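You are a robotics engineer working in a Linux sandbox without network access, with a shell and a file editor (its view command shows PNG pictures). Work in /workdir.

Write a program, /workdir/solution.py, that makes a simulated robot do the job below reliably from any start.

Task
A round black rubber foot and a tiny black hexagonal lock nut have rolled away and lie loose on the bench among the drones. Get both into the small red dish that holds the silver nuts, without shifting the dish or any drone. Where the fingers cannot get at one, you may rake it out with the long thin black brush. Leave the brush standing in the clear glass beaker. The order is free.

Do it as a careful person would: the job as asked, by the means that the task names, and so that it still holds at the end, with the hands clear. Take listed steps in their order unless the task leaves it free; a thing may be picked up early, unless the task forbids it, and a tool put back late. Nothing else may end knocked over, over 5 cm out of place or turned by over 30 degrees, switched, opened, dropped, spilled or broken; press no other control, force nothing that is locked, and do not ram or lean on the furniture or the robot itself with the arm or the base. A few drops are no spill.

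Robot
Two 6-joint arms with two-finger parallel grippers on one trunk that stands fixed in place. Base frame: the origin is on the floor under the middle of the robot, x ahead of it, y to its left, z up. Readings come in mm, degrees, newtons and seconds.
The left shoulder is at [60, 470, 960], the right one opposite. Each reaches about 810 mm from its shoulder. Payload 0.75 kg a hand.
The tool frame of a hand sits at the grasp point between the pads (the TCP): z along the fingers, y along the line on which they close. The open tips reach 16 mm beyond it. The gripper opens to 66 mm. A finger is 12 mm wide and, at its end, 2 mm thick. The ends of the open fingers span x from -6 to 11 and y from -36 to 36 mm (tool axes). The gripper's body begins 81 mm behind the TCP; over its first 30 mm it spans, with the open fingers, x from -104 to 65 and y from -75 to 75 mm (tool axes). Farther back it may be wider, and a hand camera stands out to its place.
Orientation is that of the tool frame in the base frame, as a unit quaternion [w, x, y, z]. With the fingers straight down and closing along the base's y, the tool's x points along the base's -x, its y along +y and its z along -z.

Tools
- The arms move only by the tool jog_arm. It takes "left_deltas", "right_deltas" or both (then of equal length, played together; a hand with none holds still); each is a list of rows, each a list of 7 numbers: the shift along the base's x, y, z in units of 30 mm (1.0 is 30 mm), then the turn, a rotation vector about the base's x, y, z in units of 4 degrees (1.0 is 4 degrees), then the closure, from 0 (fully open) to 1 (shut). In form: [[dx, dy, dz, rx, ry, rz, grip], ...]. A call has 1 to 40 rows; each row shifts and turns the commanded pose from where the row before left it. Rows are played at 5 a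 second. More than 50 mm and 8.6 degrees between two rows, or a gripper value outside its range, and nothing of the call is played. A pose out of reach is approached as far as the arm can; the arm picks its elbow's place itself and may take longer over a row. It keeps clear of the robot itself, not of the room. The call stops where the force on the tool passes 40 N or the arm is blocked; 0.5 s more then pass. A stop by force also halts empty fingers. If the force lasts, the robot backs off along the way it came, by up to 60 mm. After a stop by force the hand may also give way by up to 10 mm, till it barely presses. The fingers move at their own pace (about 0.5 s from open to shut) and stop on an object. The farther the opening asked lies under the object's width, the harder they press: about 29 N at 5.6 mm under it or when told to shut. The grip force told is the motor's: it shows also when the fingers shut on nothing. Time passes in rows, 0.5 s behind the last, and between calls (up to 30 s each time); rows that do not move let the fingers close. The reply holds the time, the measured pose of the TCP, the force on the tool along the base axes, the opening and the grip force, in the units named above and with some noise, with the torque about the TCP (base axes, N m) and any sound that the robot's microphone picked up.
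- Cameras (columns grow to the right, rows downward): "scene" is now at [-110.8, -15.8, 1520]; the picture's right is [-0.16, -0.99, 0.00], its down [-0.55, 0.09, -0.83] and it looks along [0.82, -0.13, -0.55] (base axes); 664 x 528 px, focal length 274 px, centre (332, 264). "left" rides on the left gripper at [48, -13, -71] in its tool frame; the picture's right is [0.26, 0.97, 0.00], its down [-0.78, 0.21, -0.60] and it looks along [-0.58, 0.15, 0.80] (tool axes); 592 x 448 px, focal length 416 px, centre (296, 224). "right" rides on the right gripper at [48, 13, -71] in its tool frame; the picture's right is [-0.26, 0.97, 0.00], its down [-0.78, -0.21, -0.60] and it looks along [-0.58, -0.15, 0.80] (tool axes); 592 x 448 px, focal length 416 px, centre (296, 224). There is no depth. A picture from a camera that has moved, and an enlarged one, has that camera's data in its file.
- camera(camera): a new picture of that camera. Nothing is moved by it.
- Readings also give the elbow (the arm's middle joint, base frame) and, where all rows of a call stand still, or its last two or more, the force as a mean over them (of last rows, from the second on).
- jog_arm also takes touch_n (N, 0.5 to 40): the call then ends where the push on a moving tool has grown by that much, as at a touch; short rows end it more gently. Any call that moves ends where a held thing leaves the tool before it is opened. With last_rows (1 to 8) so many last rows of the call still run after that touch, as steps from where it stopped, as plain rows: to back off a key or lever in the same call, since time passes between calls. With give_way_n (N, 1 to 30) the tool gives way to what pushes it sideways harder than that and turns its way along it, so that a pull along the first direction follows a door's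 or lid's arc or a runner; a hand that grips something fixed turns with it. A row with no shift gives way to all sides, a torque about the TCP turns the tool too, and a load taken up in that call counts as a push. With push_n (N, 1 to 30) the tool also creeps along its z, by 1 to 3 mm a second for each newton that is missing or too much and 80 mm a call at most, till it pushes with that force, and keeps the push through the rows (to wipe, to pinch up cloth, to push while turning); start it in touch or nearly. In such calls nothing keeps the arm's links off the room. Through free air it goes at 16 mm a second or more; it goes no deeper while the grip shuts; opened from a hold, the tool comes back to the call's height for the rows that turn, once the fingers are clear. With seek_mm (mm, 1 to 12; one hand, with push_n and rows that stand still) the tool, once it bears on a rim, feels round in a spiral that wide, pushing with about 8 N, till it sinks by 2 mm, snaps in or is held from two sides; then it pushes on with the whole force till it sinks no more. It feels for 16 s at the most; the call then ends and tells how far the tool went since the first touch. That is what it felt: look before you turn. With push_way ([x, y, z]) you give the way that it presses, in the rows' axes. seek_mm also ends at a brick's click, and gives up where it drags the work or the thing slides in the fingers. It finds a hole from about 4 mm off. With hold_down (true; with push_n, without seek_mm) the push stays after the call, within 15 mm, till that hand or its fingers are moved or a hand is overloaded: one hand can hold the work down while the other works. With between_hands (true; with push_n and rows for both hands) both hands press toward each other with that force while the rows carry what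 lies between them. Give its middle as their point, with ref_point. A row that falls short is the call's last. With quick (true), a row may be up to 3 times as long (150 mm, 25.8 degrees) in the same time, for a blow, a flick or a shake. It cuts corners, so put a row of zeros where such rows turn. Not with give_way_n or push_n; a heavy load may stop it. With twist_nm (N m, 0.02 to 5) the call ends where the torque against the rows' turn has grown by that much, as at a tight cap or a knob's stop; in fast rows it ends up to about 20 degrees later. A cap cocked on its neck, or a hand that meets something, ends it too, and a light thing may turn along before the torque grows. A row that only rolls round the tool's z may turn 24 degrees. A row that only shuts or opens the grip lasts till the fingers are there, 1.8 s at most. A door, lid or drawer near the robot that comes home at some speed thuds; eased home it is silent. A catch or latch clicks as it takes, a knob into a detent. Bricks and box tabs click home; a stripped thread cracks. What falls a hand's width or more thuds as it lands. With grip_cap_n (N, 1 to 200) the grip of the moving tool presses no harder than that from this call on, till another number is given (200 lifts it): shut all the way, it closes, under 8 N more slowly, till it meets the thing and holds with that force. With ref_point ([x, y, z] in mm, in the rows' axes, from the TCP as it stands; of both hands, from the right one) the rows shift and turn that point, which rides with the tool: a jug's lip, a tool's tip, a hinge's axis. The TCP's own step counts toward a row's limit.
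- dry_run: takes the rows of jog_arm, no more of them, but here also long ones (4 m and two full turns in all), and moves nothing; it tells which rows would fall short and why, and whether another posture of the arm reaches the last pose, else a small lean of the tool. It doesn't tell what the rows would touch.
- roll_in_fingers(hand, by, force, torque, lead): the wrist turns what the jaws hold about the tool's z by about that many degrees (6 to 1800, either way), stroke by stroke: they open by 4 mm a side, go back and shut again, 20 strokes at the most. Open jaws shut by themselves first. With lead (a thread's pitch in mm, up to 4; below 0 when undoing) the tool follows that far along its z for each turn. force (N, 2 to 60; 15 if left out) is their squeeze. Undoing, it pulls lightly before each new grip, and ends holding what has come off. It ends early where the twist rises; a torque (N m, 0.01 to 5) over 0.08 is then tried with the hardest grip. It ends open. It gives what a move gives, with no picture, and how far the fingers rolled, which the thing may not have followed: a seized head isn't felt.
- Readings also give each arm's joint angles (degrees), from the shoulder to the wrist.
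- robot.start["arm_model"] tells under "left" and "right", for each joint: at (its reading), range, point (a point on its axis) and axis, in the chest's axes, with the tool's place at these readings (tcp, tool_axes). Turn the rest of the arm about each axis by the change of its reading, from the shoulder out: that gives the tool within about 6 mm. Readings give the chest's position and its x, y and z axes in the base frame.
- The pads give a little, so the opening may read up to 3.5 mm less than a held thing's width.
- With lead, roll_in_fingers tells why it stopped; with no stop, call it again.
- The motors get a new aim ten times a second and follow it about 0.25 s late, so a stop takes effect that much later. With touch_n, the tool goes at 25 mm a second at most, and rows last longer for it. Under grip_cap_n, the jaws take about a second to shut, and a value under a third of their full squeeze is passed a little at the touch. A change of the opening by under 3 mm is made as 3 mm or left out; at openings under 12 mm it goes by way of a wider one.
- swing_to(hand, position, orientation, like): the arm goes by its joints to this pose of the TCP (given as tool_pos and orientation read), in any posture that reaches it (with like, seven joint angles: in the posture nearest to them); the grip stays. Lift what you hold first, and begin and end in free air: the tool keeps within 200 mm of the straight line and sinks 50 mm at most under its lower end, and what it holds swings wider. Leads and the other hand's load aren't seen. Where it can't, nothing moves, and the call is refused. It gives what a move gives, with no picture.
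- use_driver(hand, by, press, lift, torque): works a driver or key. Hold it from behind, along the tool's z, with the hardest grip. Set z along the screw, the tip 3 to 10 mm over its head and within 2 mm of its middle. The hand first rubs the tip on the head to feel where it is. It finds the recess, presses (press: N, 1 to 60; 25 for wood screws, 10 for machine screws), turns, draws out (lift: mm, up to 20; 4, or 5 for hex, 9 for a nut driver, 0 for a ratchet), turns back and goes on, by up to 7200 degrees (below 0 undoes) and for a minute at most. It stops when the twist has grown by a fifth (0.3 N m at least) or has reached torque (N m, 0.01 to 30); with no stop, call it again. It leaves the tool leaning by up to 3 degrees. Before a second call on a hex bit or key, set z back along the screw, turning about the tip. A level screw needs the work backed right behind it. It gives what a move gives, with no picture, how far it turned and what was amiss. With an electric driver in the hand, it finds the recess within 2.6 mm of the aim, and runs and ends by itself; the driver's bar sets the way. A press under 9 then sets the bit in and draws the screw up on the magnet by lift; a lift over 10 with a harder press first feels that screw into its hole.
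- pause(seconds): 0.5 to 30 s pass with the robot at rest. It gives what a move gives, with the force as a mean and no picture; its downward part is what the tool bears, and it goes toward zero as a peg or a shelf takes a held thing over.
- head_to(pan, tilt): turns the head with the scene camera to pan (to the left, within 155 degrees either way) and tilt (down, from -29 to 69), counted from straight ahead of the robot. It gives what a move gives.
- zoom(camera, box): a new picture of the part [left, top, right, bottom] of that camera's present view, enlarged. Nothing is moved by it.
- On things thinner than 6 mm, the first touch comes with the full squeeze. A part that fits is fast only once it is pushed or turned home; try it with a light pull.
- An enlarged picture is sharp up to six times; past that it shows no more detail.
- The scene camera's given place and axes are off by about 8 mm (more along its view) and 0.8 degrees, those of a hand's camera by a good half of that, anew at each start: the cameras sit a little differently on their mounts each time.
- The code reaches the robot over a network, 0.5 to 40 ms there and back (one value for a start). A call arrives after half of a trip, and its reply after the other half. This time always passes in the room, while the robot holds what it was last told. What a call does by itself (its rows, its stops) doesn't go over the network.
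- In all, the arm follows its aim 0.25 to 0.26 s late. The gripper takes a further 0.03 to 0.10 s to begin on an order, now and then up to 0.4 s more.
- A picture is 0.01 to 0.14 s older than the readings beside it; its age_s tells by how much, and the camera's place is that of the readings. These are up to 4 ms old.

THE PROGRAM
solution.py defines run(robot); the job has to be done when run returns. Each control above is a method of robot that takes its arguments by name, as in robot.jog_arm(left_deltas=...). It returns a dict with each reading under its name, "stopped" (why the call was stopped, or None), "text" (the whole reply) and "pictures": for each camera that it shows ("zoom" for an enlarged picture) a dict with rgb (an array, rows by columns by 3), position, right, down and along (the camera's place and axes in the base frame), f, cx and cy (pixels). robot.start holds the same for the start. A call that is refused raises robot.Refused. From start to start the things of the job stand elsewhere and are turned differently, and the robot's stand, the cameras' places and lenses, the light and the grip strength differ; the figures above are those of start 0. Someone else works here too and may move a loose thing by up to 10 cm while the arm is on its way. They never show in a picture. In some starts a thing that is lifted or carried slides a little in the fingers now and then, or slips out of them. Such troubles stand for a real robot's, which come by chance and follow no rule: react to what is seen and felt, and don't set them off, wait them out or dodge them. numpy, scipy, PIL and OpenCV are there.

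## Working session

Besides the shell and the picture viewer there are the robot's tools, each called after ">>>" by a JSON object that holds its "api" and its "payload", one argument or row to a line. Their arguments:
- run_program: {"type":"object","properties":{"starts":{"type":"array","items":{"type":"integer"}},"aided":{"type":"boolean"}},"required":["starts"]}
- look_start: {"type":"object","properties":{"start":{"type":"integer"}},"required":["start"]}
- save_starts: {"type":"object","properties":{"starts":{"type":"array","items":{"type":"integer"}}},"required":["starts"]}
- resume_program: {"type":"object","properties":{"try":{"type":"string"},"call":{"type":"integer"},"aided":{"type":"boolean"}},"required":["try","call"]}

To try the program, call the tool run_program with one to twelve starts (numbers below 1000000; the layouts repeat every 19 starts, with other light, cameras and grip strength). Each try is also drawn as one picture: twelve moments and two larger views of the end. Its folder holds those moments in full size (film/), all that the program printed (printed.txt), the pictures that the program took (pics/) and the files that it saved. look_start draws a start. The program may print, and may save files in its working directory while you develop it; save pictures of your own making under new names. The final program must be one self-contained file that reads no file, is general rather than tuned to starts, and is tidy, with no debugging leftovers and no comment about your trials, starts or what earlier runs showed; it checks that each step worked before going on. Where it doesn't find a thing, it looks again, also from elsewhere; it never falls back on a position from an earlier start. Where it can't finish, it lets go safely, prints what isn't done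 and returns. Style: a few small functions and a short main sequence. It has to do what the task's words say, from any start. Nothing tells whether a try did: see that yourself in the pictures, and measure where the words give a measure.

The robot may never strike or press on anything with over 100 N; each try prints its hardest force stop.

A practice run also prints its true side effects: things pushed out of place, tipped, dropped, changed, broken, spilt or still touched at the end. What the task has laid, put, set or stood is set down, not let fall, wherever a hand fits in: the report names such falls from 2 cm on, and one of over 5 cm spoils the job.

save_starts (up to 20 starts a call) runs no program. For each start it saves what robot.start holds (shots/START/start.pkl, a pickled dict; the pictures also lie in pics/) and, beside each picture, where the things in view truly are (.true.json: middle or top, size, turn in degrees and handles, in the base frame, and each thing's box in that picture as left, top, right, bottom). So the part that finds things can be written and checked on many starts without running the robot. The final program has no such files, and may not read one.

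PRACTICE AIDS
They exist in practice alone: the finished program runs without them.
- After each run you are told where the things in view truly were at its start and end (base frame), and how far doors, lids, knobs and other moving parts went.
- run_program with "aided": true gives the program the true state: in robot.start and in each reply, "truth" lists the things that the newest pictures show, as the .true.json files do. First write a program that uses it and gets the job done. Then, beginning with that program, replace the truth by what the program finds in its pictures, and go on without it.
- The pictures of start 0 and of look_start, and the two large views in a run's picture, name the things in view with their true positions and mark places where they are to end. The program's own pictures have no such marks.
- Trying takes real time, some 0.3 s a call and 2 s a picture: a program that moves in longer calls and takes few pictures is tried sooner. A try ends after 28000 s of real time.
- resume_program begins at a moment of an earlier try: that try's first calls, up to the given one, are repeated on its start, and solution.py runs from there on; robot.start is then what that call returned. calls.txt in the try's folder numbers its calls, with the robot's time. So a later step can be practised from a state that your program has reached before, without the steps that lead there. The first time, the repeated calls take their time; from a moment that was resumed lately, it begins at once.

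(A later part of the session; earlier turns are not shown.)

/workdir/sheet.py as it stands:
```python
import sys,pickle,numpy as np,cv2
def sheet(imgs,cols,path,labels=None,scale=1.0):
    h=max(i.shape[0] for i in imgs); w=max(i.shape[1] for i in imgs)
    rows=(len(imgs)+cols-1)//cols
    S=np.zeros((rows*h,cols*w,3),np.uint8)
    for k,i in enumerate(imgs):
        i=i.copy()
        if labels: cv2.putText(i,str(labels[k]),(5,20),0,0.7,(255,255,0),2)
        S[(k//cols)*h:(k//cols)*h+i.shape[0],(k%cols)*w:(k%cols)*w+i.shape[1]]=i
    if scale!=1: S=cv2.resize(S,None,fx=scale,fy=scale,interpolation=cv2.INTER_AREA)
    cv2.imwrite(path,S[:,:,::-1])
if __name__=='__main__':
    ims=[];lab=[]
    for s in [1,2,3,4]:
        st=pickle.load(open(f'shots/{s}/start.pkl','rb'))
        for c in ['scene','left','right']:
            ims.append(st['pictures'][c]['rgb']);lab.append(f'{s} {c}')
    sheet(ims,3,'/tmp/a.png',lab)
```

>>> {"api": "run_program", "payload": {
  "starts": [1015,1019,1034,1038],
  "aided": true
}}

```text
start 1015: the program ran to its end; ended at 186 s after 150 calls; force stops 0; side effects: none; picture: runs/054_start1015/film.png
truly, at the start (base frame, mm): rubber foot middle [462.0, -156.0, 911.0], turned -162.0 degrees; nut dish middle [506.0, -3.0, 911.0], turned 67.0 degrees; lock nut middle [410.0, -263.0, 904.0], turned -70.0 degrees; flux brush middle [397.0, 102.0, 906.0], turned -90.0 degrees; lab beaker middle [480.0, 129.0, 947.0], turned 83.0 degrees; propeller nut middle [441.0, -225.0, 938.0], turned -90.0 degrees; long-range drone motor middle [441.0, -225.0, 920.0], turned to 0.0 degrees (shut 0.0, open 360.0); spare nut middle [510.0, -36.0, 906.0], turned 86.0 degrees; screw-on propeller middle [373.0, -475.0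, 1000.0], turned -90.0 degrees; cargo drone motor middle [379.0, -486.0, 987.0], turned to -0.0 degrees (shut 0.0, open 360.0); long-range drone middle [534.0, -355.0, 945.0], turned -94.0 degrees; propeller middle [581.0, -191.0, 904.0], turned 157.0 degrees; calibration key middle [655.0, 613.0, 945.0], slid to -0.0 (shut 0.0, open 2.0)
truly, at the end (base frame, mm): rubber foot middle [505.0, -15.0, 913.0], turned -157.0 degrees; nut dish middle [506.0, -3.0, 911.0], turned 67.0 degrees; lock nut middle [511.0, 12.0, 906.0], turned 3.0 degrees; flux brush middle [485.0, 106.0, 972.0], turned 119.0 degrees; lab beaker middle [480.0, 129.0, 947.0], turned 84.0 degrees; cargo drone tracking ball middle [411.0, -559.0, 1109.0], turned 178.0 degrees; cargo drone tracking ball middle [411.0, -543.0, 1076.0], turned 178.0 degrees; screw-on propeller middle [373.0, -475.0, 1000.0], turned -90.0 degrees; cargo drone motor middle [379.0, -486.0, 987.0], turned to -0.0 degrees (shut 0.0, open 360.0); propeller nut middle [411.0, -468.0, 938.0], turned -90.0 degrees; long-range drone motor middle [411.0, -468.0, 920.0], turned to 0.0 degrees (shut 0.0, open 360.0); cargo drone middle [489.0, -628.0, 1000.0], turned 178.0 degrees; propeller nut middle [441.0, -225.0, 938.0], turned -90.0 degrees; screw-on propeller middle [585.0, -482.0, 1000.0], turned -90.0 degrees; long-range drone motor middle [441.0, -225.0, 920.0], turned to 0.0 degrees (shut 0.0, open 360.0); cargo drone motor middle [591.0, -493.0, 987.0], turned to -0.0 degrees (shut 0.0, open 360.0)
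truly, parts that move: long-range drone motor turns from 0 (shut) to 360 (open) degrees: 0 at the start, 0 to 0 on the way, 0 at the end; cargo drone motor turns from 0 (shut) to 360 (open) degrees: -0 at the start, -0 to -0 on the way, -0 at the end; calibration key slides from 0 (shut) to 2 (open) mm: -0 at the start, -0 to -0 on the way, -0 at the end; cargo drone motor turns from 0 (shut) to 360 (open) degrees: -0 at the start, -0 to -0 on the way, -0 at the end; long-range drone motor turns from 0 (shut) to 360 (open) degrees: 0 at the start, 0 to 0 on the way, 0 at the end; long-range drone motor turns from 0 (shut) to 360 (open) degrees: 0 at the start, 0 to 0 on the way, 0 at the end; cargo drone motor turns from 0 (shut) to 360 (open) degrees: -0 at the start, -0 to -0 on the way, -0 at the end; long-range drone motor turns from 0 (shut) to 360 (open) degrees: 0 at the start, 0 to 0 on the way, 0 at the end

start 1019: the program ran to its end; ended at 190 s after 156 calls; force stops 0; side effects: none; picture: runs/054_start1019/film.png
truly, at the start (base frame, mm): rubber foot middle [335.0, -207.0, 911.0], turned 145.0 degrees; nut dish middle [444.0, -12.0, 911.0], turned -164.0 degrees; lock nut middle [360.0, -313.0, 904.0], turned -70.0 degrees; flux brush middle [347.0, 52.0, 906.0], turned -90.0 degrees; lab beaker middle [442.0, 179.0, 947.0], turned -58.0 degrees; propeller nut middle [391.0, -275.0, 938.0], turned -90.0 degrees; long-range drone motor middle [391.0, -275.0, 920.0], turned to 0.0 degrees (shut 0.0, open 360.0); spare nut middle [425.0, -32.0, 906.0], turned -128.0 degrees; spare nut middle [448.0, -29.0, 906.0], turned -115.0 degrees; spare nut middle [420.0, -6.0, 906.0], turned -157.0 degrees; spare nut middle [470.0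, -21.0, 906.0], turned -148.0 degrees; spare nut middle [440.0, 6.0, 906.0], turned -140.0 degrees; propeller middle [532.0, -241.0, 904.0], turned 157.0 degrees; spare nut middle [467.0, 12.0, 906.0], turned -145.0 degrees; long-range drone middle [485.0, -405.0, 945.0], turned -94.0 degrees; propeller nut middle [590.0, -286.0, 938.0], turned -90.0 degrees
truly, at the end (base frame, mm): rubber foot middle [450.0, -8.0, 913.0], turned 157.0 degrees; nut dish middle [444.0, -12.0, 911.0], turned -164.0 degrees; lock nut middle [423.0, -22.0, 906.0], turned 124.0 degrees; flux brush middle [449.0, 151.0, 973.0], turned 128.0 degrees; lab beaker middle [442.0, 178.0, 947.0], turned -59.0 degrees; cargo drone tracking ball middle [362.0, -609.0, 1109.0], turned 178.0 degrees; cargo drone tracking ball middle [361.0, -593.0, 1076.0], turned 178.0 degrees; screw-on propeller middle [323.0, -525.0, 1000.0], turned -90.0 degrees; cargo drone motor middle [329.0, -536.0, 987.0], turned to -0.0 degrees (shut 0.0, open 360.0); propeller nut middle [362.0, -518.0, 938.0], turned -90.0 degrees; long-range drone motor middle [362.0, -518.0, 920.0], turned to 0.0 degrees (shut 0.0, open 360.0); propeller nut middle [391.0, -275.0, 938.0], turned -90.0 degrees; long-range drone motor middle [391.0, -275.0, 920.0], turned to 0.0 degrees (shut 0.0, open 360.0); screw-on propeller middle [535.0, -532.0, 1000.0], turned -90.0 degrees; long-range drone middle [485.0, -405.0, 945.0], turned -94.0 degrees; cargo drone motor middle [541.0, -543.0, 987.0], turned to -0.0 degrees (shut 0.0, open 360.0)
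truly, parts that move: long-range drone motor turns from 0 (shut) to 360 (open) degrees: 0 at the start, 0 to 0 on the way, 0 at the end; cargo drone motor turns from 0 (shut) to 360 (open) degrees: -0 at the start, -0 to -0 on the way, -0 at the end; long-range drone motor turns from 0 (shut) to 360 (open) degrees: 0 at the start, 0 to 0 on the way, 0 at the end; long-range drone motor turns from 0 (shut) to 360 (open) degrees: 0 at the start, 0 to 0 on the way, 0 at the end; cargo drone motor turns from 0 (shut) to 360 (open) degrees: -0 at the start, -0 to -0 on the way, -0 at the end; long-range drone motor turns from 0 (shut) to 360 (open) degrees: 0 at the start, 0 to 0 on the way, 0 at the end; cargo drone motor turns from 0 (shut) to 360 (open) degrees: -0 at the start, -0 to -0 on the way, -0 at the end; long-range drone motor turns from 0 (shut) to 360 (open) degrees: 0 at the start, 0 to 0 on the way, 0 at the end

start 1034: the program ran to its end; ended at 219 s after 176 calls; force stops 0; side effects: none; picture: runs/054_start1034/film.png
truly, at the start (base frame, mm): rubber foot middle [462.0, -156.0, 911.0], turned -162.0 degrees; nut dish middle [506.0, -3.0, 911.0], turned 67.0 degrees; lock nut middle [410.0, -263.0, 904.0], turned -70.0 degrees; flux brush middle [397.0, 102.0, 906.0], turned -90.0 degrees; lab beaker middle [480.0, 129.0, 947.0], turned 84.0 degrees; propeller nut middle [441.0, -225.0, 938.0], turned -90.0 degrees; long-range drone motor middle [441.0, -225.0, 920.0], turned to 0.0 degrees (shut 0.0, open 360.0); spare nut middle [483.0, -17.0, 906.0], turned 82.0 degrees; spare nut middle [503.0, 25.0, 906.0], turned 102.0 degrees; spare nut middle [510.0, -36.0, 906.0], turned 86.0 degrees; spare nut middle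 [522.0, -12.0, 906.0], turned 90.0 degrees; spare nut middle [526.0, 12.0, 906.0], turned 73.0 degrees; screw-on propeller middle [373.0, -475.0, 1000.0], turned -90.0 degrees; cargo drone motor middle [379.0, -486.0, 987.0], turned to -0.0 degrees (shut 0.0, open 360.0); long-range drone middle [535.0, -355.0, 945.0], turned -94.0 degrees; propeller middle [582.0, -191.0, 904.0], turned 157.0 degrees
truly, at the end (base frame, mm): rubber foot middle [501.0, -14.0, 913.0], turned -125.0 degrees; nut dish middle [506.0, -3.0, 911.0], turned 67.0 degrees; lock nut middle [515.0, 19.0, 906.0], turned -48.0 degrees; flux brush middle [484.0, 105.0, 986.0], turned 140.0 degrees; lab beaker middle [480.0, 129.0, 947.0], turned 84.0 degrees; cargo drone tracking ball middle [412.0, -559.0, 1109.0], turned 178.0 degrees; cargo drone tracking ball middle [411.0, -543.0, 1076.0], turned 178.0 degrees; screw-on propeller middle [373.0, -475.0, 1000.0], turned -90.0 degrees; cargo drone motor middle [379.0, -486.0, 987.0], turned to -0.0 degrees (shut 0.0, open 360.0); propeller nut middle [412.0, -468.0, 938.0], turned -90.0 degrees; long-range drone motor middle [412.0, -468.0, 920.0], turned to 0.0 degrees (shut 0.0, open 360.0); cargo drone middle [489.0, -628.0, 1000.0], turned 178.0 degrees; propeller nut middle [441.0, -225.0, 938.0], turned -90.0 degrees; screw-on propeller middle [585.0, -482.0, 1000.0], turned -90.0 degrees; long-range drone motor middle [441.0, -225.0, 920.0], turned to 0.0 degrees (shut 0.0, open 360.0); cargo drone motor middle [591.0, -493.0, 987.0], turned to -0.0 degrees (shut 0.0, open 360.0)
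truly, parts that move: long-range drone motor turns from 0 (shut) to 360 (open) degrees: 0 at the start, 0 to 0 on the way, 0 at the end; cargo drone motor turns from 0 (shut) to 360 (open) degrees: -0 at the start, -0 to -0 on the way, -0 at the end; cargo drone motor turns from 0 (shut) to 360 (open) degrees: -0 at the start, -0 to -0 on the way, -0 at the end; long-range drone motor turns from 0 (shut) to 360 (open) degrees: 0 at the start, 0 to 0 on the way, 0 at the end; long-range drone motor turns from 0 (shut) to 360 (open) degrees: 0 at the start, 0 to 0 on the way, 0 at the end; cargo drone motor turns from 0 (shut) to 360 (open) degrees: -0 at the start, -0 to -0 on the way, -0 at the end; long-range drone motor turns from 0 (shut) to 360 (open) degrees: 0 at the start, 0 to 0 on the way, 0 at the end; box clasp turns from 0 (shut) to 120 (open) degrees: 0 at the start, 0 to 0 on the way, 0 at the end

start 1038: the program ran to its end; ended at 189 s after 150 calls; force stops 0; side effects: none; picture: runs/054_start1038/film.png
truly, at the start (base frame, mm): rubber foot middle [335.0, -207.0, 911.0], turned 144.0 degrees; nut dish middle [444.0, -12.0, 911.0], turned -164.0 degrees; lock nut middle [360.0, -313.0, 904.0], turned -70.0 degrees; flux brush middle [347.0, 52.0, 906.0], turned -90.0 degrees; lab beaker middle [442.0, 178.0, 947.0], turned -59.0 degrees; propeller nut middle [391.0, -275.0, 938.0], turned -90.0 degrees; long-range drone motor middle [391.0, -275.0, 920.0], turned to 0.0 degrees (shut 0.0, open 360.0); spare nut middle [420.0, -6.0, 906.0], turned -157.0 degrees; calibration key middle [605.0, 563.0, 945.0], slid to -0.0 (shut 0.0, open 2.0); propeller middle [531.0, -241.0, 904.0], turned 157.0 degrees; pitch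 stick middle [653.0, 571.0, 969.0], turned to 0.0 degrees (shut 0.0, open 24.0); scout drone motor middle [695.0, 359.0, 1059.0], turned to -0.0 degrees (shut 0.0, open 360.0); long-range drone middle [484.0, -405.0, 945.0], turned -94.0 degrees; propeller nut middle [590.0, -286.0, 938.0], turned -90.0 degrees; roll gimbal middle [653.0, 571.0, 936.0], turned to -0.0 degrees (shut 0.0, open 24.0); screw-on propeller middle [323.0, -525.0, 1000.0], turned -90.0 degrees
truly, at the end (base frame, mm): rubber foot middle [453.0, -5.0, 913.0], turned 150.0 degrees; nut dish middle [444.0, -12.0, 911.0], turned -164.0 degrees; lock nut middle [433.0, -21.0, 906.0], turned 36.0 degrees; flux brush middle [448.0, 151.0, 973.0], turned 126.0 degrees; lab beaker middle [442.0, 178.0, 947.0], turned -59.0 degrees; cargo drone tracking ball middle [361.0, -609.0, 1109.0], turned 178.0 degrees; cargo drone tracking ball middle [361.0, -593.0, 1076.0], turned 178.0 degrees; screw-on propeller middle [323.0, -525.0, 1000.0], turned -90.0 degrees; cargo drone motor middle [329.0, -536.0, 987.0], turned to -0.0 degrees (shut 0.0, open 360.0); propeller nut middle [361.0, -518.0, 938.0], turned -90.0 degrees; long-range drone motor middle [361.0, -518.0, 920.0], turned to 0.0 degrees (shut 0.0, open 360.0); propeller nut middle [391.0, -275.0, 938.0], turned -90.0 degrees; long-range drone motor middle [391.0, -275.0, 920.0], turned to 0.0 degrees (shut 0.0, open 360.0); screw-on propeller middle [535.0, -532.0, 1000.0], turned -90.0 degrees; long-range drone middle [484.0, -405.0, 945.0], turned -94.0 degrees; cargo drone motor middle [541.0, -543.0, 987.0], turned to -0.0 degrees (shut 0.0, open 360.0)
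truly, parts that move: long-range drone motor turns from 0 (shut) to 360 (open) degrees: 0 at the start, 0 to 0 on the way, 0 at the end; calibration key slides from 0 (shut) to 2 (open) mm: -0 at the start, -0 to -0 on the way, -0 at the end; pitch stick turns from 0 (shut) to 24 (open) degrees: 0 at the start, 0 to 0 on the way, 0 at the end; scout drone motor turns from 0 (shut) to 360 (open) degrees: -0 at the start, -0 to -0 on the way, -0 at the end; roll gimbal turns from 0 (shut) to 24 (open) degrees: -0 at the start, -0 to -0 on the way, -0 at the end; long-range drone motor turns from 0 (shut) to 360 (open) degrees: 0 at the start, 0 to 0 on the way, 0 at the end; long-range drone motor turns from 0 (shut) to 360 (open) degrees: 0 at the start, 0 to 0 on the way, 0 at the end; cargo drone motor turns from 0 (shut) to 360 (open) degrees: -0 at the start, -0 to -0 on the way, -0 at the end
```

```bash
cd /workdir; for d in runs/054_start*; do echo "== $d"; cat $d/printed.txt; grep -n -i -E "plan brush|Trouble|touch|grasped|aside" $d/dev.txt | cut -c1-220; done
```

```text
== runs/054_start1015
9:[26 29] touch 899.2 [2.2, 2.2, 10.8] 
15:[34 39] grasped lock nut 9.0 18.0
30:[66 82] touch 903.2 [-1.6, -1.4, 7.5] 
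36:[75 94] grasped rubber foot 21.0 27.7
45:[95 115] plan brush 5.3 left tilt 34 swing -45 elbow 115 farther 0 inward -40
51:[108 133] touch 903.6 [2.5, -1.2, 9.1] 
53:[116 142] grasped brush 5.9 30.1
56:[139 173] touch 1002.6 [-2.8, 1.7, 3.0] ('brush-beaker', ([-12., -11.,  39.]), [904.0, 1068.0], 'tilt', 90, 'beaker', [480.0, 129.0, 947.0], 0)
== runs/054_start1019
9:[24 27] touch 901.5 [-6.1, -4.4, 4.3] 
15:[33 37] grasped lock nut 9.0 13.2
30:[66 80] touch 904.3 [-3.5, -6.8, 8.9] 
36:[74 90] grasped rubber foot 20.7 32.7
45:[94 111] plan brush 16.4 left tilt 25 swing -38 elbow 104 farther 0 inward -38
51:[111 133] touch 900.3 [-0.9, 1.1, 8.7] 
53:[123 146] grasped brush 5.9 32.6
57:[145 177] touch 995.6 [-0.6, -1.7, 3.5] ('brush-beaker', ([-4., -4., 39.]), [904.0, 1069.0], 'tilt', 92, 'beaker', [442.0, 178.0, 947.0], 0)
== runs/054_start1034
9:[25 29] touch 899.2 [-1.2, -0.7, 9.0] 
15:[34 40] grasped lock nut 9.8 15.3
22:[44 52] grasped lock nut 9.0 10.1
36:Trouble: the rubber foot is no longer before the fingers
45:[92 116] touch 904.5 [-7.7, -4.9, 5.0] 
51:[100 126] grasped rubber foot 20.7 33.1
60:[120 147] plan brush 5.3 left tilt 34 swing -45 elbow 116 farther 0 inward -39
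66:[136 168] touch 903.7 [-5.8, 4.7, 5.8] 
68:[144 177] grasped brush 5.9 33.8
71:[165 206] touch 1000.8 [-2.9, -0.4, 2.4] ('brush-beaker', ([-10., -13.,  39.]), [904.0, 1068.0], 'tilt', 90, 'beaker', [480.0, 129.0, 947.0], 0)
== runs/054_start1038
9:[24 28] touch 901.1 [2.0, 1.6, 12.0] 
15:[32 38] grasped lock nut 8.8 11.3
30:[65 82] touch 905.3 [-3.0, -2.4, 6.0] 
36:[73 93] grasped rubber foot 21.1 29.1
45:[93 114] plan brush 19.3 left tilt 25 swing -38 elbow 108 farther 0 inward -37
51:[108 134] touch 900.4 [3.4, -3.9, 10.9] 
53:[116 143] grasped brush 5.9 28.9
57:[139 176] touch 998.0 [-1.8, 1.1, 0.4] ('brush-beaker', ([-6., -5., 39.]), [904.0, 1069.0], 'tilt', 92, 'beaker', [442.0, 178.0, 947.0], 0)
```

```bash
cd /workdir; sed -n 25,46p runs/054_start1034/dev.txt | cut -c1-250; sed -n 44,58p runs/054_start1019/dev.txt | cut -c1-250; cat dev/story.py
```

```text
[47 61] dish [-1.3  1.5  3.3] twist [-2.  -2.2  2. ] seen 199 ('true', [506.0, -3.0, 911.0], 0, ([-3.1,  4. , -8.5]))
[49 62] dish [-0.4  0.2 -0.7] twist [-1.9 -2.6  2. ] seen 198 ('true', [506.0, -3.0, 911.0], 0, ([-4.7,  5.5, -8.9]))
[53 68] letting go lock nut 8.6 ('err', ([-6.9,  2.7]), 'z', 908.0, 'tilt', 37, 'dish', [506.0, -3.0])
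[55 71] left lock nut ('err', ([10.8, -0.7]), 'z', 899.0, 'tilt', 98, 'dish', [506.0, -3.0])
[63 78] contents l(24,1) l(19,-4) s(-28,-17) s(-1,-19) s(1,17) s(-22,15) s(24,14)
[63 78] bench scene beaker [469. 133. 995.] dish (([496.3,   0.3]), 300) sights [[], [[457.0, -154.0]], [[379.0, 151.0]]] placed ['l']
[63 78] plan rubber foot 11.0 right tilt 30 swing 10 elbow 101
[66 84] mount [ 49.5  13.8 -75.8]
[66 84] locate rubber foot [7.5 0.  0. ] ('true', [462.0, -156.0, 911.0], 0, ([  2.1,   2.4, -11. ]))
[66 84] track [-0.5 -0.5  0. ] 96
[68 87] mount [ 49.5  13.8 -75.8]
Trouble: the rubber foot is no longer before the fingers
[76 94] contents l(24,0) l(20,-6) s(-28,-17) s(1,17) s(-2,-19) s(-22,15) s(24,14)
[76 94] bench scene beaker [469. 133. 995.] dish (([496.3,   0.3]), 305) sights [[], [[486.0, -197.0]], [[379.0, 151.0]]] placed ['l']
[76 94] plan rubber foot 12.2 right tilt 25 swing -20 elbow 96
[79 100] mount [ 49.5  13.8 -75.8]
[79 100] locate rubber foot [21.6  5.9  0. ] ('true', [491.0, -200.0, 911.0], 0, ([ 16.2,   9.3, -11. ]))
[79 100] track [ 0. -0.  0.] 98
[81 104] mount [ 49.5  13.8 -75.8]
[81 104] track [-10.9  -2.4   0. ] 98
[92 116] touch 904.5 [-7.7, -4.9, 5.0] 
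[93 116] mount [ 49.5  13.8 -75.8]
[94 111] bench scene beaker [457. 164. 995.] dish (([457.7, -24.7]), 318) sights [[], [], [[353.0, 88.0]]] placed ['l', 'r']
[94 111] plan brush 16.4 left tilt 25 swing -38 elbow 104 farther 0 inward -38
[97 117] mount [ 46.6 -10.9 -68.7]
[97 117] locate brush [-10.2   2.1   0. ] ('true', [347.0, 52.0, 906.0], 90, ([-4. , 38.5, -6. ]))
[97 117] track [0. 0. 0.] -0.8
[99 120] mount [ 46.6 -10.9 -68.7]
[99 120] track [-4.4 -1.6  0. ] -0.4
[111 133] touch 900.3 [-0.9, 1.1, 8.7] 
[120 143] centred 900.3 [-0.9  0.9  1. ]
[123 146] grasped brush 5.9 32.6
[124 149] lifted brush 5.9 base [26.9 -0.  14. ] shift [-14.7   0.8   0.3]
[128 160] end [ 467.1  152.1 1025.8] expected [ 459.9  164.7 1020.9] ('brush-beaker', ([  1., -18., 163.]), [1028.0, 1193.0], 'tilt', 92, 'beaker', [442.0, 179.0, 947.0], 0)
[130 161] end [ 456.9  164.3 1022.6] expected [ 457.   164.4 1022.8] ('brush-beaker', ([-10.,  -6., 160.]), [1025.0, 1190.0], 'tilt', 92, 'beaker', [442.0, 179.0, 947.0], 0)
[145 177] touch 995.6 [-0.6, -1.7, 3.5] ('brush-beaker', ([-4., -4., 39.]), [904.0, 1069.0], 'tilt', 92, 'beaker', [442.0, 178.0, 947.0], 0)
[146 179] letting go brush 5.9 ('brush-beaker', ([  7., -17.,  39.]), [904.0, 1069.0], 'tilt', 95, 'beaker', [442.0, 178.0, 947.0], 0)
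import glob,cv2,numpy as np,sys
sys.path.insert(0,'/workdir')
from sheet import sheet
d=sys.argv[1]; lo,hi=int(sys.argv[2]),int(sys.argv[3])
z=[p for p in sorted(glob.glob(d+'/pics/*.png'))[3:] if 'scene' not in p]
names=[p.split('/')[-1][:-4] for p in z]
keep=[i for i,n in enumerate(names) if lo<=int(n[:3])<=hi and ('zoom' not in n or (i>=3 and all('zoom' in m for m in names[i-3:i])))]
sheet([cv2.imread(z[i])[:448,:592,::-1] for i in keep],5,'/tmp/a.png',[names[i] for i in keep],0.6)
```

```bash
cd /workdir; mkdir -p dev/bak54; cp dev/m_head.py dev/m_see.py dev/m_arm.py dev/m_job.py dev/bak54/; cat dev/m_head.py dev/m_see.py dev/m_arm.py dev/m_job.py > solution.py; awk 'length>120' solution.py; python -m py_compile solution.py; wc solution.py; python -m pyflakes solution.py 2>&1 | head
```

```text
 1063  6968 54394 solution.py
python3.13: No module named pyflakes
```

>>> {"api": "run_program", "payload": {
  "starts": [134,135,136,137,138,139,140,141,142,143,144,145]
}}

```text
start 134: the program ran to its end; ended at 207 s after 168 calls; force stops 0; side effects: none; picture: runs/055_start134/film.png
truly, at the start (base frame, mm): rubber foot middle [453.0, -201.0, 911.0], turned 180.0 degrees; nut dish middle [494.0, -38.0, 911.0], turned -73.0 degrees; lock nut middle [410.0, -313.0, 904.0], turned -70.0 degrees; flux brush middle [397.0, 52.0, 906.0], turned -90.0 degrees; lab beaker middle [624.0, 220.0, 947.0], turned 159.0 degrees; propeller nut middle [441.0, -275.0, 938.0], turned -90.0 degrees; spare nut middle [476.0, -42.0, 906.0], turned -50.0 degrees; spare nut middle [470.0, -16.0, 906.0], turned -54.0 degrees; long-range drone motor middle [441.0, -275.0, 920.0], turned to 0.0 degrees (shut 0.0, open 360.0); spare nut middle [488.0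, -62.0, 906.0], turned -67.0 degrees; spare nut middle [514.0, -57.0, 906.0], turned -38.0 degrees; spare nut middle [502.0, -12.0, 906.0], turned -58.0 degrees; spare nut middle [510.0, -34.0, 906.0], turned -24.0 degrees; calibration key middle [655.0, 563.0, 945.0], slid to -0.0 (shut 0.0, open 2.0)
truly, at the end (base frame, mm): rubber foot middle [490.0, -22.0, 913.0], turned 168.0 degrees; nut dish middle [494.0, -38.0, 911.0], turned -73.0 degrees; lock nut middle [510.0, -46.0, 906.0], turned -110.0 degrees; flux brush middle [629.0, 198.0, 971.0], turned 111.0 degrees; lab beaker middle [625.0, 220.0, 947.0], turned 156.0 degrees; cargo drone tracking ball middle [412.0, -609.0, 1109.0], turned 178.0 degrees; screw-on propeller middle [373.0, -525.0, 1000.0], turned -90.0 degrees; cargo drone motor middle [379.0, -536.0, 987.0], turned to -0.0 degrees (shut 0.0, open 360.0); propeller nut middle [412.0, -518.0, 938.0], turned -90.0 degrees; long-range drone motor middle [412.0, -518.0, 920.0], turned to 0.0 degrees (shut 0.0, open 360.0); propeller nut middle [441.0, -275.0, 938.0], turned -90.0 degrees; long-range drone motor middle [441.0, -275.0, 920.0], turned to 0.0 degrees (shut 0.0, open 360.0); long-range drone middle [535.0, -405.0, 945.0], turned -94.0 degrees; screw-on propeller middle [585.0, -532.0, 1000.0], turned -90.0 degrees; cargo drone middle [489.0, -678.0, 1000.0], turned 178.0 degrees; cargo drone motor middle [591.0, -543.0, 987.0], turned to -0.0 degrees (shut 0.0, open 360.0)
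truly, parts that move: long-range drone motor turns from 0 (shut) to 360 (open) degrees: 0 at the start, 0 to 0 on the way, 0 at the end; calibration key slides from 0 (shut) to 2 (open) mm: -0 at the start, -0 to -0 on the way, -0 at the end; long-range drone motor turns from 0 (shut) to 360 (open) degrees: 0 at the start, 0 to 0 on the way, 0 at the end; long-range drone motor turns from 0 (shut) to 360 (open) degrees: 0 at the start, 0 to 0 on the way, 0 at the end; cargo drone motor turns from 0 (shut) to 360 (open) degrees: -0 at the start, -0 to -0 on the way, -0 at the end; cargo drone motor turns from 0 (shut) to 360 (open) degrees: -0 at the start, -0 to -0 on the way, -0 at the end; cargo drone motor turns from 0 (shut) to 360 (open) degrees: -0 at the start, -0 to -0 on the way, -0 at the end; long-range drone motor turns from 0 (shut) to 360 (open) degrees: 0 at the start, 0 to 0 on the way, 0 at the end
Trouble: the rubber foot is no longer before the fingers
All done.

start 135: the program ran to its end; ended at 605 s after 432 calls; force stops 0; side effects: none; picture: runs/055_start135/film.png
truly, at the start (base frame, mm): rubber foot middle [389.0, -117.0, 911.0], turned -82.0 degrees; nut dish middle [480.0, -120.0, 911.0], turned -90.0 degrees; lock nut middle [360.0, -313.0, 904.0], turned -70.0 degrees; flux brush middle [347.0, 52.0, 906.0], turned -90.0 degrees; lab beaker middle [434.0, 258.0, 947.0], turned 36.0 degrees; long-range drone motor middle [391.0, -275.0, 920.0], turned to 0.0 degrees (shut 0.0, open 360.0); spare nut middle [461.0, -118.0, 906.0], turned -67.0 degrees; spare nut middle [468.0, -141.0, 906.0], turned -84.0 degrees; spare nut middle [463.0, -92.0, 906.0], turned -71.0 degrees; spare nut middle [494.0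, -144.0, 906.0], turned -55.0 degrees; spare nut middle [497.0, -121.0, 906.0], turned -41.0 degrees; spare nut middle [496.0, -98.0, 906.0], turned -75.0 degrees; calibration key middle [605.0, 563.0, 945.0], slid to -0.0 (shut 0.0, open 2.0); propeller middle [531.0, -241.0, 904.0], turned 157.0 degrees; pitch stick middle [653.0, 571.0, 969.0], turned to 0.0 degrees (shut 0.0, open 24.0); scout drone motor middle [695.0, 359.0, 1059.0], turned to -0.0 degrees (shut 0.0, open 360.0)
truly, at the end (base frame, mm): rubber foot middle [477.0, -110.0, 913.0], turned -113.0 degrees; nut dish middle [480.0, -120.0, 911.0], turned -90.0 degrees; flux brush middle [348.0, 38.0, 906.0], turned -98.0 degrees; lab beaker middle [434.0, 258.0, 947.0], turned 36.0 degrees; cargo drone tracking ball middle [361.0, -609.0, 1109.0], turned 178.0 degrees; cargo drone tracking ball middle [361.0, -593.0, 1076.0], turned 178.0 degrees; screw-on propeller middle [323.0, -525.0, 1000.0], turned -90.0 degrees; cargo drone motor middle [329.0, -536.0, 987.0], turned to -0.0 degrees (shut 0.0, open 360.0); propeller nut middle [361.0, -518.0, 938.0], turned -90.0 degrees; long-range drone motor middle [361.0, -518.0, 920.0], turned to 0.0 degrees (shut 0.0, open 360.0); propeller nut middle [391.0, -275.0, 938.0], turned -90.0 degrees; long-range drone motor middle [391.0, -275.0, 920.0], turned to 0.0 degrees (shut 0.0, open 360.0); long-range drone middle [484.0, -405.0, 945.0], turned -94.0 degrees; screw-on propeller middle [535.0, -532.0, 1000.0], turned -90.0 degrees; cargo drone motor middle [541.0, -543.0, 987.0], turned to -0.0 degrees (shut 0.0, open 360.0); cargo drone middle [439.0, -678.0, 1000.0], turned 178.0 degrees
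truly, parts that move: long-range drone motor turns from 0 (shut) to 360 (open) degrees: 0 at the start, 0 to 0 on the way, 0 at the end; calibration key slides from 0 (shut) to 2 (open) mm: -0 at the start, -0 to -0 on the way, -0 at the end; pitch stick turns from 0 (shut) to 24 (open) degrees: 0 at the start, 0 to 0 on the way, 0 at the end; scout drone motor turns from 0 (shut) to 360 (open) degrees: -0 at the start, -0 to -0 on the way, -0 at the end; cargo drone motor turns from 0 (shut) to 360 (open) degrees: -0 at the start, -0 to -0 on the way, -0 at the end; long-range drone motor turns from 0 (shut) to 360 (open) degrees: 0 at the start, 0 to 0 on the way, 0 at the end; long-range drone motor turns from 0 (shut) to 360 (open) degrees: 0 at the start, 0 to 0 on the way, 0 at the end; cargo drone motor turns from 0 (shut) to 360 (open) degrees: -0 at the start, -0 to -0 on the way, -0 at the end
Trouble: the brush cannot be aimed at the beaker
Trouble: the brush cannot be aimed at the beaker
Trouble: the brush cannot be aimed at the beaker
Trouble: the brush cannot be aimed at the beaker
Trouble: the brush cannot be aimed at the beaker
Trouble: the brush cannot be aimed at the beaker
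Not done: brush

start 136: the program ran to its end; ended at 178 s after 142 calls; force stops 0; side effects: none; picture: runs/055_start136/film.png
truly, at the start (base frame, mm): rubber foot middle [320.0, 4.0, 911.0], turned 52.0 degrees; nut dish middle [449.0, 69.0, 911.0], turned -46.0 degrees; flux brush middle [347.0, 152.0, 906.0], turned -90.0 degrees; lab beaker middle [434.0, 396.0, 947.0], turned -10.0 degrees; cargo drone tracking ball middle [362.0, -509.0, 1109.0], turned 178.0 degrees; cargo drone tracking ball middle [361.0, -493.0, 1076.0], turned 178.0 degrees; screw-on propeller middle [323.0, -425.0, 1000.0], turned -90.0 degrees; cargo drone motor middle [329.0, -436.0, 987.0], turned to -0.0 degrees (shut 0.0, open 360.0); propeller nut middle [362.0, -418.0, 938.0], turned -90.0 degrees; cargo drone middle [439.0, -578.0, 1000.0], turned 178.0 degrees; long-range drone motor middle [362.0, -418.0, 920.0], turned to 0.0 degrees (shut 0.0, open 360.0); screw-on propeller middle [535.0, -432.0, 1000.0], turned -90.0 degrees; screw-on propeller middle [310.0, -720.0, 1000.0], turned -90.0 degrees; cargo drone motor middle [541.0, -443.0, 987.0], turned to -0.0 degrees (shut 0.0, open 360.0); cargo drone tracking ball middle [567.0, -536.0, 1000.0], turned 178.0 degrees; spare nut middle [417.0, 78.0, 906.0], turned -26.0 degrees
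truly, at the end (base frame, mm): rubber foot middle [439.0, 81.0, 913.0], turned 56.0 degrees; nut dish middle [449.0, 69.0, 911.0], turned -46.0 degrees; lock nut middle [462.0, 64.0, 906.0], turned -121.0 degrees; flux brush middle [450.0, 377.0, 971.0], turned 123.0 degrees; lab beaker middle [434.0, 396.0, 947.0], turned -10.0 degrees; cargo drone tracking ball middle [362.0, -509.0, 1109.0], turned 178.0 degrees; cargo drone tracking ball middle [361.0, -493.0, 1076.0], turned 178.0 degrees; screw-on propeller middle [323.0, -425.0, 1000.0], turned -90.0 degrees; cargo drone motor middle [329.0, -436.0, 987.0], turned to -0.0 degrees (shut 0.0, open 360.0); propeller nut middle [362.0, -418.0, 938.0], turned -90.0 degrees; long-range drone motor middle [362.0, -418.0, 920.0], turned to 0.0 degrees (shut 0.0, open 360.0); cargo drone middle [439.0, -578.0, 1000.0], turned 178.0 degrees; screw-on propeller middle [535.0, -432.0, 1000.0], turned -90.0 degrees; screw-on propeller middle [310.0, -720.0, 1000.0], turned -90.0 degrees; cargo drone motor middle [541.0, -443.0, 987.0], turned to -0.0 degrees (shut 0.0, open 360.0); cargo drone motor middle [320.0, -713.0, 987.0], turned to -0.0 degrees (shut 0.0, open 360.0)
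truly, parts that move: cargo drone motor turns from 0 (shut) to 360 (open) degrees: -0 at the start, -0 to -0 on the way, -0 at the end; long-range drone motor turns from 0 (shut) to 360 (open) degrees: 0 at the start, 0 to 0 on the way, 0 at the end; cargo drone motor turns from 0 (shut) to 360 (open) degrees: -0 at the start, -0 to -0 on the way, -0 at the end; cargo drone motor turns from 0 (shut) to 360 (open) degrees: -0 at the start, -0 to -0 on the way, -0 at the end; long-range drone motor turns from 0 (shut) to 360 (open) degrees: 0 at the start, 0 to 0 on the way, 0 at the end; long-range drone motor turns from 0 (shut) to 360 (open) degrees: 0 at the start, 0 to 0 on the way, 0 at the end; long-range drone motor turns from 0 (shut) to 360 (open) degrees: 0 at the start, 0 to 0 on the way, 0 at the end; long-range drone motor turns from 0 (shut) to 360 (open) degrees: 0 at the start, 0 to 0 on the way, 0 at the end
All done.

start 137: the program ran to its end; ended at 204 s after 166 calls; force stops 0; side effects: none; picture: runs/055_start137/film.png
truly, at the start (base frame, mm): rubber foot middle [360.0, -198.0, 911.0], turned -88.0 degrees; nut dish middle [449.0, -89.0, 911.0], turned -87.0 degrees; lock nut middle [360.0, -313.0, 904.0], turned -70.0 degrees; flux brush middle [347.0, 52.0, 906.0], turned -90.0 degrees; lab beaker middle [544.0, 247.0, 947.0], turned 72.0 degrees; propeller nut middle [391.0, -275.0, 938.0], turned -90.0 degrees; long-range drone motor middle [391.0, -275.0, 920.0], turned to 0.0 degrees (shut 0.0, open 360.0); spare nut middle [438.0, -111.0, 906.0], turned -80.0 degrees; spare nut middle [464.0, -112.0, 906.0], turned -51.0 degrees; spare nut middle [431.0, -62.0, 906.0], turned -68.0 degrees; propeller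 middle [532.0, -241.0, 904.0], turned 157.0 degrees; long-range drone middle [485.0, -405.0, 945.0], turned -94.0 degrees; propeller nut middle [590.0, -286.0, 938.0], turned -90.0 degrees; calibration key middle [605.0, 563.0, 945.0], slid to -0.0 (shut 0.0, open 2.0); screw-on propeller middle [323.0, -525.0, 1000.0], turned -90.0 degrees; long-range drone motor middle [590.0, -286.0, 920.0], turned to 0.0 degrees (shut 0.0, open 360.0)
truly, at the end (base frame, mm): rubber foot middle [446.0, -74.0, 913.0], turned -58.0 degrees; nut dish middle [449.0, -89.0, 911.0], turned -87.0 degrees; lock nut middle [454.0, -111.0, 906.0], turned 0.0 degrees; flux brush middle [564.0, 235.0, 971.0], turned 151.0 degrees; lab beaker middle [544.0, 247.0, 947.0], turned 72.0 degrees; cargo drone tracking ball middle [362.0, -609.0, 1109.0], turned 178.0 degrees; cargo drone tracking ball middle [361.0, -593.0, 1076.0], turned 178.0 degrees; screw-on propeller middle [323.0, -525.0, 1000.0], turned -90.0 degrees; cargo drone motor middle [329.0, -536.0, 987.0], turned to -0.0 degrees (shut 0.0, open 360.0); propeller nut middle [362.0, -518.0, 938.0], turned -90.0 degrees; long-range drone motor middle [362.0, -518.0, 920.0], turned to 0.0 degrees (shut 0.0, open 360.0); propeller nut middle [391.0, -275.0, 938.0], turned -90.0 degrees; long-range drone motor middle [391.0, -275.0, 920.0], turned to 0.0 degrees (shut 0.0, open 360.0); screw-on propeller middle [535.0, -532.0, 1000.0], turned -90.0 degrees; long-range drone middle [485.0, -405.0, 945.0], turned -94.0 degrees; cargo drone motor middle [541.0, -543.0, 987.0], turned to -0.0 degrees (shut 0.0, open 360.0)
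truly, parts that move: long-range drone motor turns from 0 (shut) to 360 (open) degrees: 0 at the start, 0 to 0 on the way, 0 at the end; calibration key slides from 0 (shut) to 2 (open) mm: -0 at the start, -0 to -0 on the way, -0 at the end; long-range drone motor turns from 0 (shut) to 360 (open) degrees: 0 at the start, 0 to 0 on the way, 0 at the end; cargo drone motor turns from 0 (shut) to 360 (open) degrees: -0 at the start, -0 to -0 on the way, -0 at the end; cargo drone motor turns from 0 (shut) to 360 (open) degrees: -0 at the start, -0 to -0 on the way, -0 at the end; long-range drone motor turns from 0 (shut) to 360 (open) degrees: 0 at the start, 0 to 0 on the way, 0 at the end; cargo drone motor turns from 0 (shut) to 360 (open) degrees: -0 at the start, -0 to -0 on the way, -0 at the end; long-range drone motor turns from 0 (shut) to 360 (open) degrees: 0 at the start, 0 to 0 on the way, 0 at the end
Trouble: the rubber foot is no longer before the fingers
All done.

start 138: the program ran to its end; ended at 196 s after 155 calls; force stops 0; side effects: none; picture: runs/055_start138/film.png
truly, at the start (base frame, mm): rubber foot middle [383.0, -51.0, 911.0], turned -35.0 degrees; nut dish middle [494.0, 27.0, 911.0], turned -55.0 degrees; flux brush middle [397.0, 152.0, 906.0], turned -90.0 degrees; lab beaker middle [604.0, 274.0, 947.0], turned 91.0 degrees; cargo drone tracking ball middle [412.0, -509.0, 1109.0], turned 178.0 degrees; cargo drone tracking ball middle [411.0, -493.0, 1076.0], turned 178.0 degrees; screw-on propeller middle [373.0, -425.0, 1000.0], turned -90.0 degrees; cargo drone motor middle [379.0, -436.0, 987.0], turned to -0.0 degrees (shut 0.0, open 360.0); long-range drone motor middle [412.0, -418.0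, 920.0], turned to 0.0 degrees (shut 0.0, open 360.0); cargo drone middle [489.0, -578.0, 1000.0], turned 178.0 degrees; screw-on propeller middle [360.0, -720.0, 1000.0], turned -90.0 degrees; cargo drone motor middle [370.0, -713.0, 987.0], turned to -0.0 degrees (shut 0.0, open 360.0); screw-on propeller middle [585.0, -432.0, 1000.0], turned -90.0 degrees; cargo drone motor middle [591.0, -443.0, 987.0], turned to -0.0 degrees (shut 0.0, open 360.0); spare nut middle [464.0, 41.0, 906.0], turned -36.0 degrees; spare nut middle [478.0, 18.0, 906.0], turned -31.0 degrees
truly, at the end (base frame, mm): rubber foot middle [485.0, 36.0, 913.0], turned -23.0 degrees; nut dish middle [494.0, 27.0, 911.0], turned -55.0 degrees; lock nut middle [509.0, 21.0, 906.0], turned -80.0 degrees; flux brush middle [606.0, 255.0, 977.0], turned 131.0 degrees; lab beaker middle [604.0, 274.0, 947.0], turned 91.0 degrees; cargo drone tracking ball middle [412.0, -509.0, 1109.0], turned 178.0 degrees; cargo drone tracking ball middle [411.0, -493.0, 1076.0], turned 178.0 degrees; screw-on propeller middle [373.0, -425.0, 1000.0], turned -90.0 degrees; cargo drone motor middle [379.0, -436.0, 987.0], turned to -0.0 degrees (shut 0.0, open 360.0); propeller nut middle [412.0, -418.0, 938.0], turned -90.0 degrees; long-range drone motor middle [412.0, -418.0, 920.0], turned to 0.0 degrees (shut 0.0, open 360.0); cargo drone middle [489.0, -578.0, 1000.0], turned 178.0 degrees; screw-on propeller middle [360.0, -720.0, 1000.0], turned -90.0 degrees; cargo drone motor middle [370.0, -713.0, 987.0], turned to -0.0 degrees (shut 0.0, open 360.0); screw-on propeller middle [585.0, -432.0, 1000.0], turned -90.0 degrees; cargo drone motor middle [591.0, -443.0, 987.0], turned to -0.0 degrees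 (shut 0.0, open 360.0)
truly, parts that move: cargo drone motor turns from 0 (shut) to 360 (open) degrees: -0 at the start, -0 to -0 on the way, -0 at the end; long-range drone motor turns from 0 (shut) to 360 (open) degrees: 0 at the start, 0 to 0 on the way, 0 at the end; cargo drone motor turns from 0 (shut) to 360 (open) degrees: -0 at the start, -0 to -0 on the way, -0 at the end; cargo drone motor turns from 0 (shut) to 360 (open) degrees: -0 at the start, -0 to -0 on the way, -0 at the end; long-range drone motor turns from 0 (shut) to 360 (open) degrees: 0 at the start, 0 to 0 on the way, 0 at the end; cargo drone motor turns from 0 (shut) to 360 (open) degrees: -0 at the start, -0 to -0 on the way, -0 at the end; long-range drone motor turns from 0 (shut) to 360 (open) degrees: 0 at the start, 0 to 0 on the way, 0 at the end; long-range drone motor turns from 0 (shut) to 360 (open) degrees: 0 at the start, 0 to 0 on the way, 0 at the end
Trouble: the lock nut is no longer before the fingers
All done.

start 139: the program ran to its end; ended at 190 s after 147 calls; force stops 0; side effects: none; picture: runs/055_start139/film.png
truly, at the start (base frame, mm): rubber foot middle [481.0, -56.0, 911.0], turned 44.0 degrees; nut dish middle [436.0, 61.0, 911.0], turned 11.0 degrees; lock nut middle [360.0, -263.0, 904.0], turned -70.0 degrees; flux brush middle [347.0, 102.0, 906.0], turned -90.0 degrees; lab beaker middle [517.0, 209.0, 947.0], turned 94.0 degrees; cargo drone tracking ball middle [362.0, -559.0, 1109.0], turned 178.0 degrees; cargo drone tracking ball middle [361.0, -543.0, 1076.0], turned 178.0 degrees; screw-on propeller middle [323.0, -475.0, 1000.0], turned -90.0 degrees; cargo drone motor middle [329.0, -486.0, 987.0], turned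 to -0.0 degrees (shut 0.0, open 360.0); propeller nut middle [362.0, -468.0, 938.0], turned -90.0 degrees; long-range drone motor middle [362.0, -468.0, 920.0], turned to 0.0 degrees (shut 0.0, open 360.0); cargo drone middle [439.0, -628.0, 1000.0], turned 178.0 degrees; screw-on propeller middle [535.0, -482.0, 1000.0], turned -90.0 degrees; cargo drone motor middle [541.0, -493.0, 987.0], turned to -0.0 degrees (shut 0.0, open 360.0); spare nut middle [411.0, 72.0, 906.0], turned 26.0 degrees; spare nut middle [411.0, 39.0, 906.0], turned 30.0 degrees
truly, at the end (base frame, mm): rubber foot middle [428.0, 60.0, 913.0], turned 55.0 degrees; nut dish middle [436.0, 61.0, 911.0], turned 11.0 degrees; lock nut middle [455.0, 70.0, 906.0], turned 25.0 degrees; flux brush middle [520.0, 186.0, 970.0], turned 105.0 degrees; lab beaker middle [517.0, 209.0, 947.0], turned 94.0 degrees; cargo drone tracking ball middle [362.0, -559.0, 1109.0], turned 178.0 degrees; cargo drone tracking ball middle [361.0, -543.0, 1076.0], turned 178.0 degrees; screw-on propeller middle [323.0, -475.0, 1000.0], turned -90.0 degrees; cargo drone motor middle [329.0, -486.0, 987.0], turned to -0.0 degrees (shut 0.0, open 360.0); propeller nut middle [362.0, -468.0, 938.0], turned -90.0 degrees; long-range drone motor middle [362.0, -468.0, 920.0], turned to 0.0 degrees (shut 0.0, open 360.0); cargo drone middle [439.0, -628.0, 1000.0], turned 178.0 degrees; screw-on propeller middle [535.0, -482.0, 1000.0], turned -90.0 degrees; cargo drone motor middle [541.0, -493.0, 987.0], turned to -0.0 degrees (shut 0.0, open 360.0); propeller nut middle [391.0, -225.0, 938.0], turned -90.0 degrees; long-range drone middle [485.0, -355.0, 945.0], turned -94.0 degrees
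truly, parts that move: cargo drone motor turns from 0 (shut) to 360 (open) degrees: -0 at the start, -0 to -0 on the way, -0 at the end; long-range drone motor turns from 0 (shut) to 360 (open) degrees: 0 at the start, 0 to 0 on the way, 0 at the end; cargo drone motor turns from 0 (shut) to 360 (open) degrees: -0 at the start, -0 to -0 on the way, -0 at the end; long-range drone motor turns from 0 (shut) to 360 (open) degrees: 0 at the start, 0 to 0 on the way, 0 at the end; long-range drone motor turns from 0 (shut) to 360 (open) degrees: 0 at the start, 0 to 0 on the way, 0 at the end; cargo drone motor turns from 0 (shut) to 360 (open) degrees: -0 at the start, -0 to -0 on the way, -0 at the end; long-range drone motor turns from 0 (shut) to 360 (open) degrees: 0 at the start, 0 to 0 on the way, 0 at the end; long-range drone motor turns from 0 (shut) to 360 (open) degrees: 0 at the start, 0 to 0 on the way, 0 at the end
All done.

start 140: the program ran to its end; ended at 204 s after 168 calls; force stops 0; side effects: none; picture: runs/055_start140/film.png
truly, at the start (base frame, mm): rubber foot middle [377.0, -143.0, 911.0], turned 45.0 degrees; nut dish middle [516.0, -59.0, 911.0], turned 107.0 degrees; lock nut middle [410.0, -313.0, 904.0], turned -70.0 degrees; flux brush middle [397.0, 52.0, 906.0], turned -90.0 degrees; lab beaker middle [606.0, 271.0, 947.0], turned 144.0 degrees; propeller nut middle [441.0, -275.0, 938.0], turned -90.0 degrees; long-range drone motor middle [441.0, -275.0, 920.0], turned to 0.0 degrees (shut 0.0, open 360.0); screw-on propeller middle [373.0, -525.0, 1000.0], turned -90.0 degrees; propeller middle [582.0, -241.0, 904.0], turned 157.0 degrees; long-range drone middle [535.0, -405.0, 945.0], turned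 -94.0 degrees; cargo drone motor middle [379.0, -536.0, 987.0], turned to -0.0 degrees (shut 0.0, open 360.0); propeller nut middle [640.0, -286.0, 938.0], turned -90.0 degrees; calibration key middle [655.0, 563.0, 945.0], slid to -0.0 (shut 0.0, open 2.0); long-range drone motor middle [640.0, -286.0, 920.0], turned to 0.0 degrees (shut 0.0, open 360.0); long-range drone motor middle [412.0, -518.0, 920.0], turned to 0.0 degrees (shut 0.0, open 360.0)
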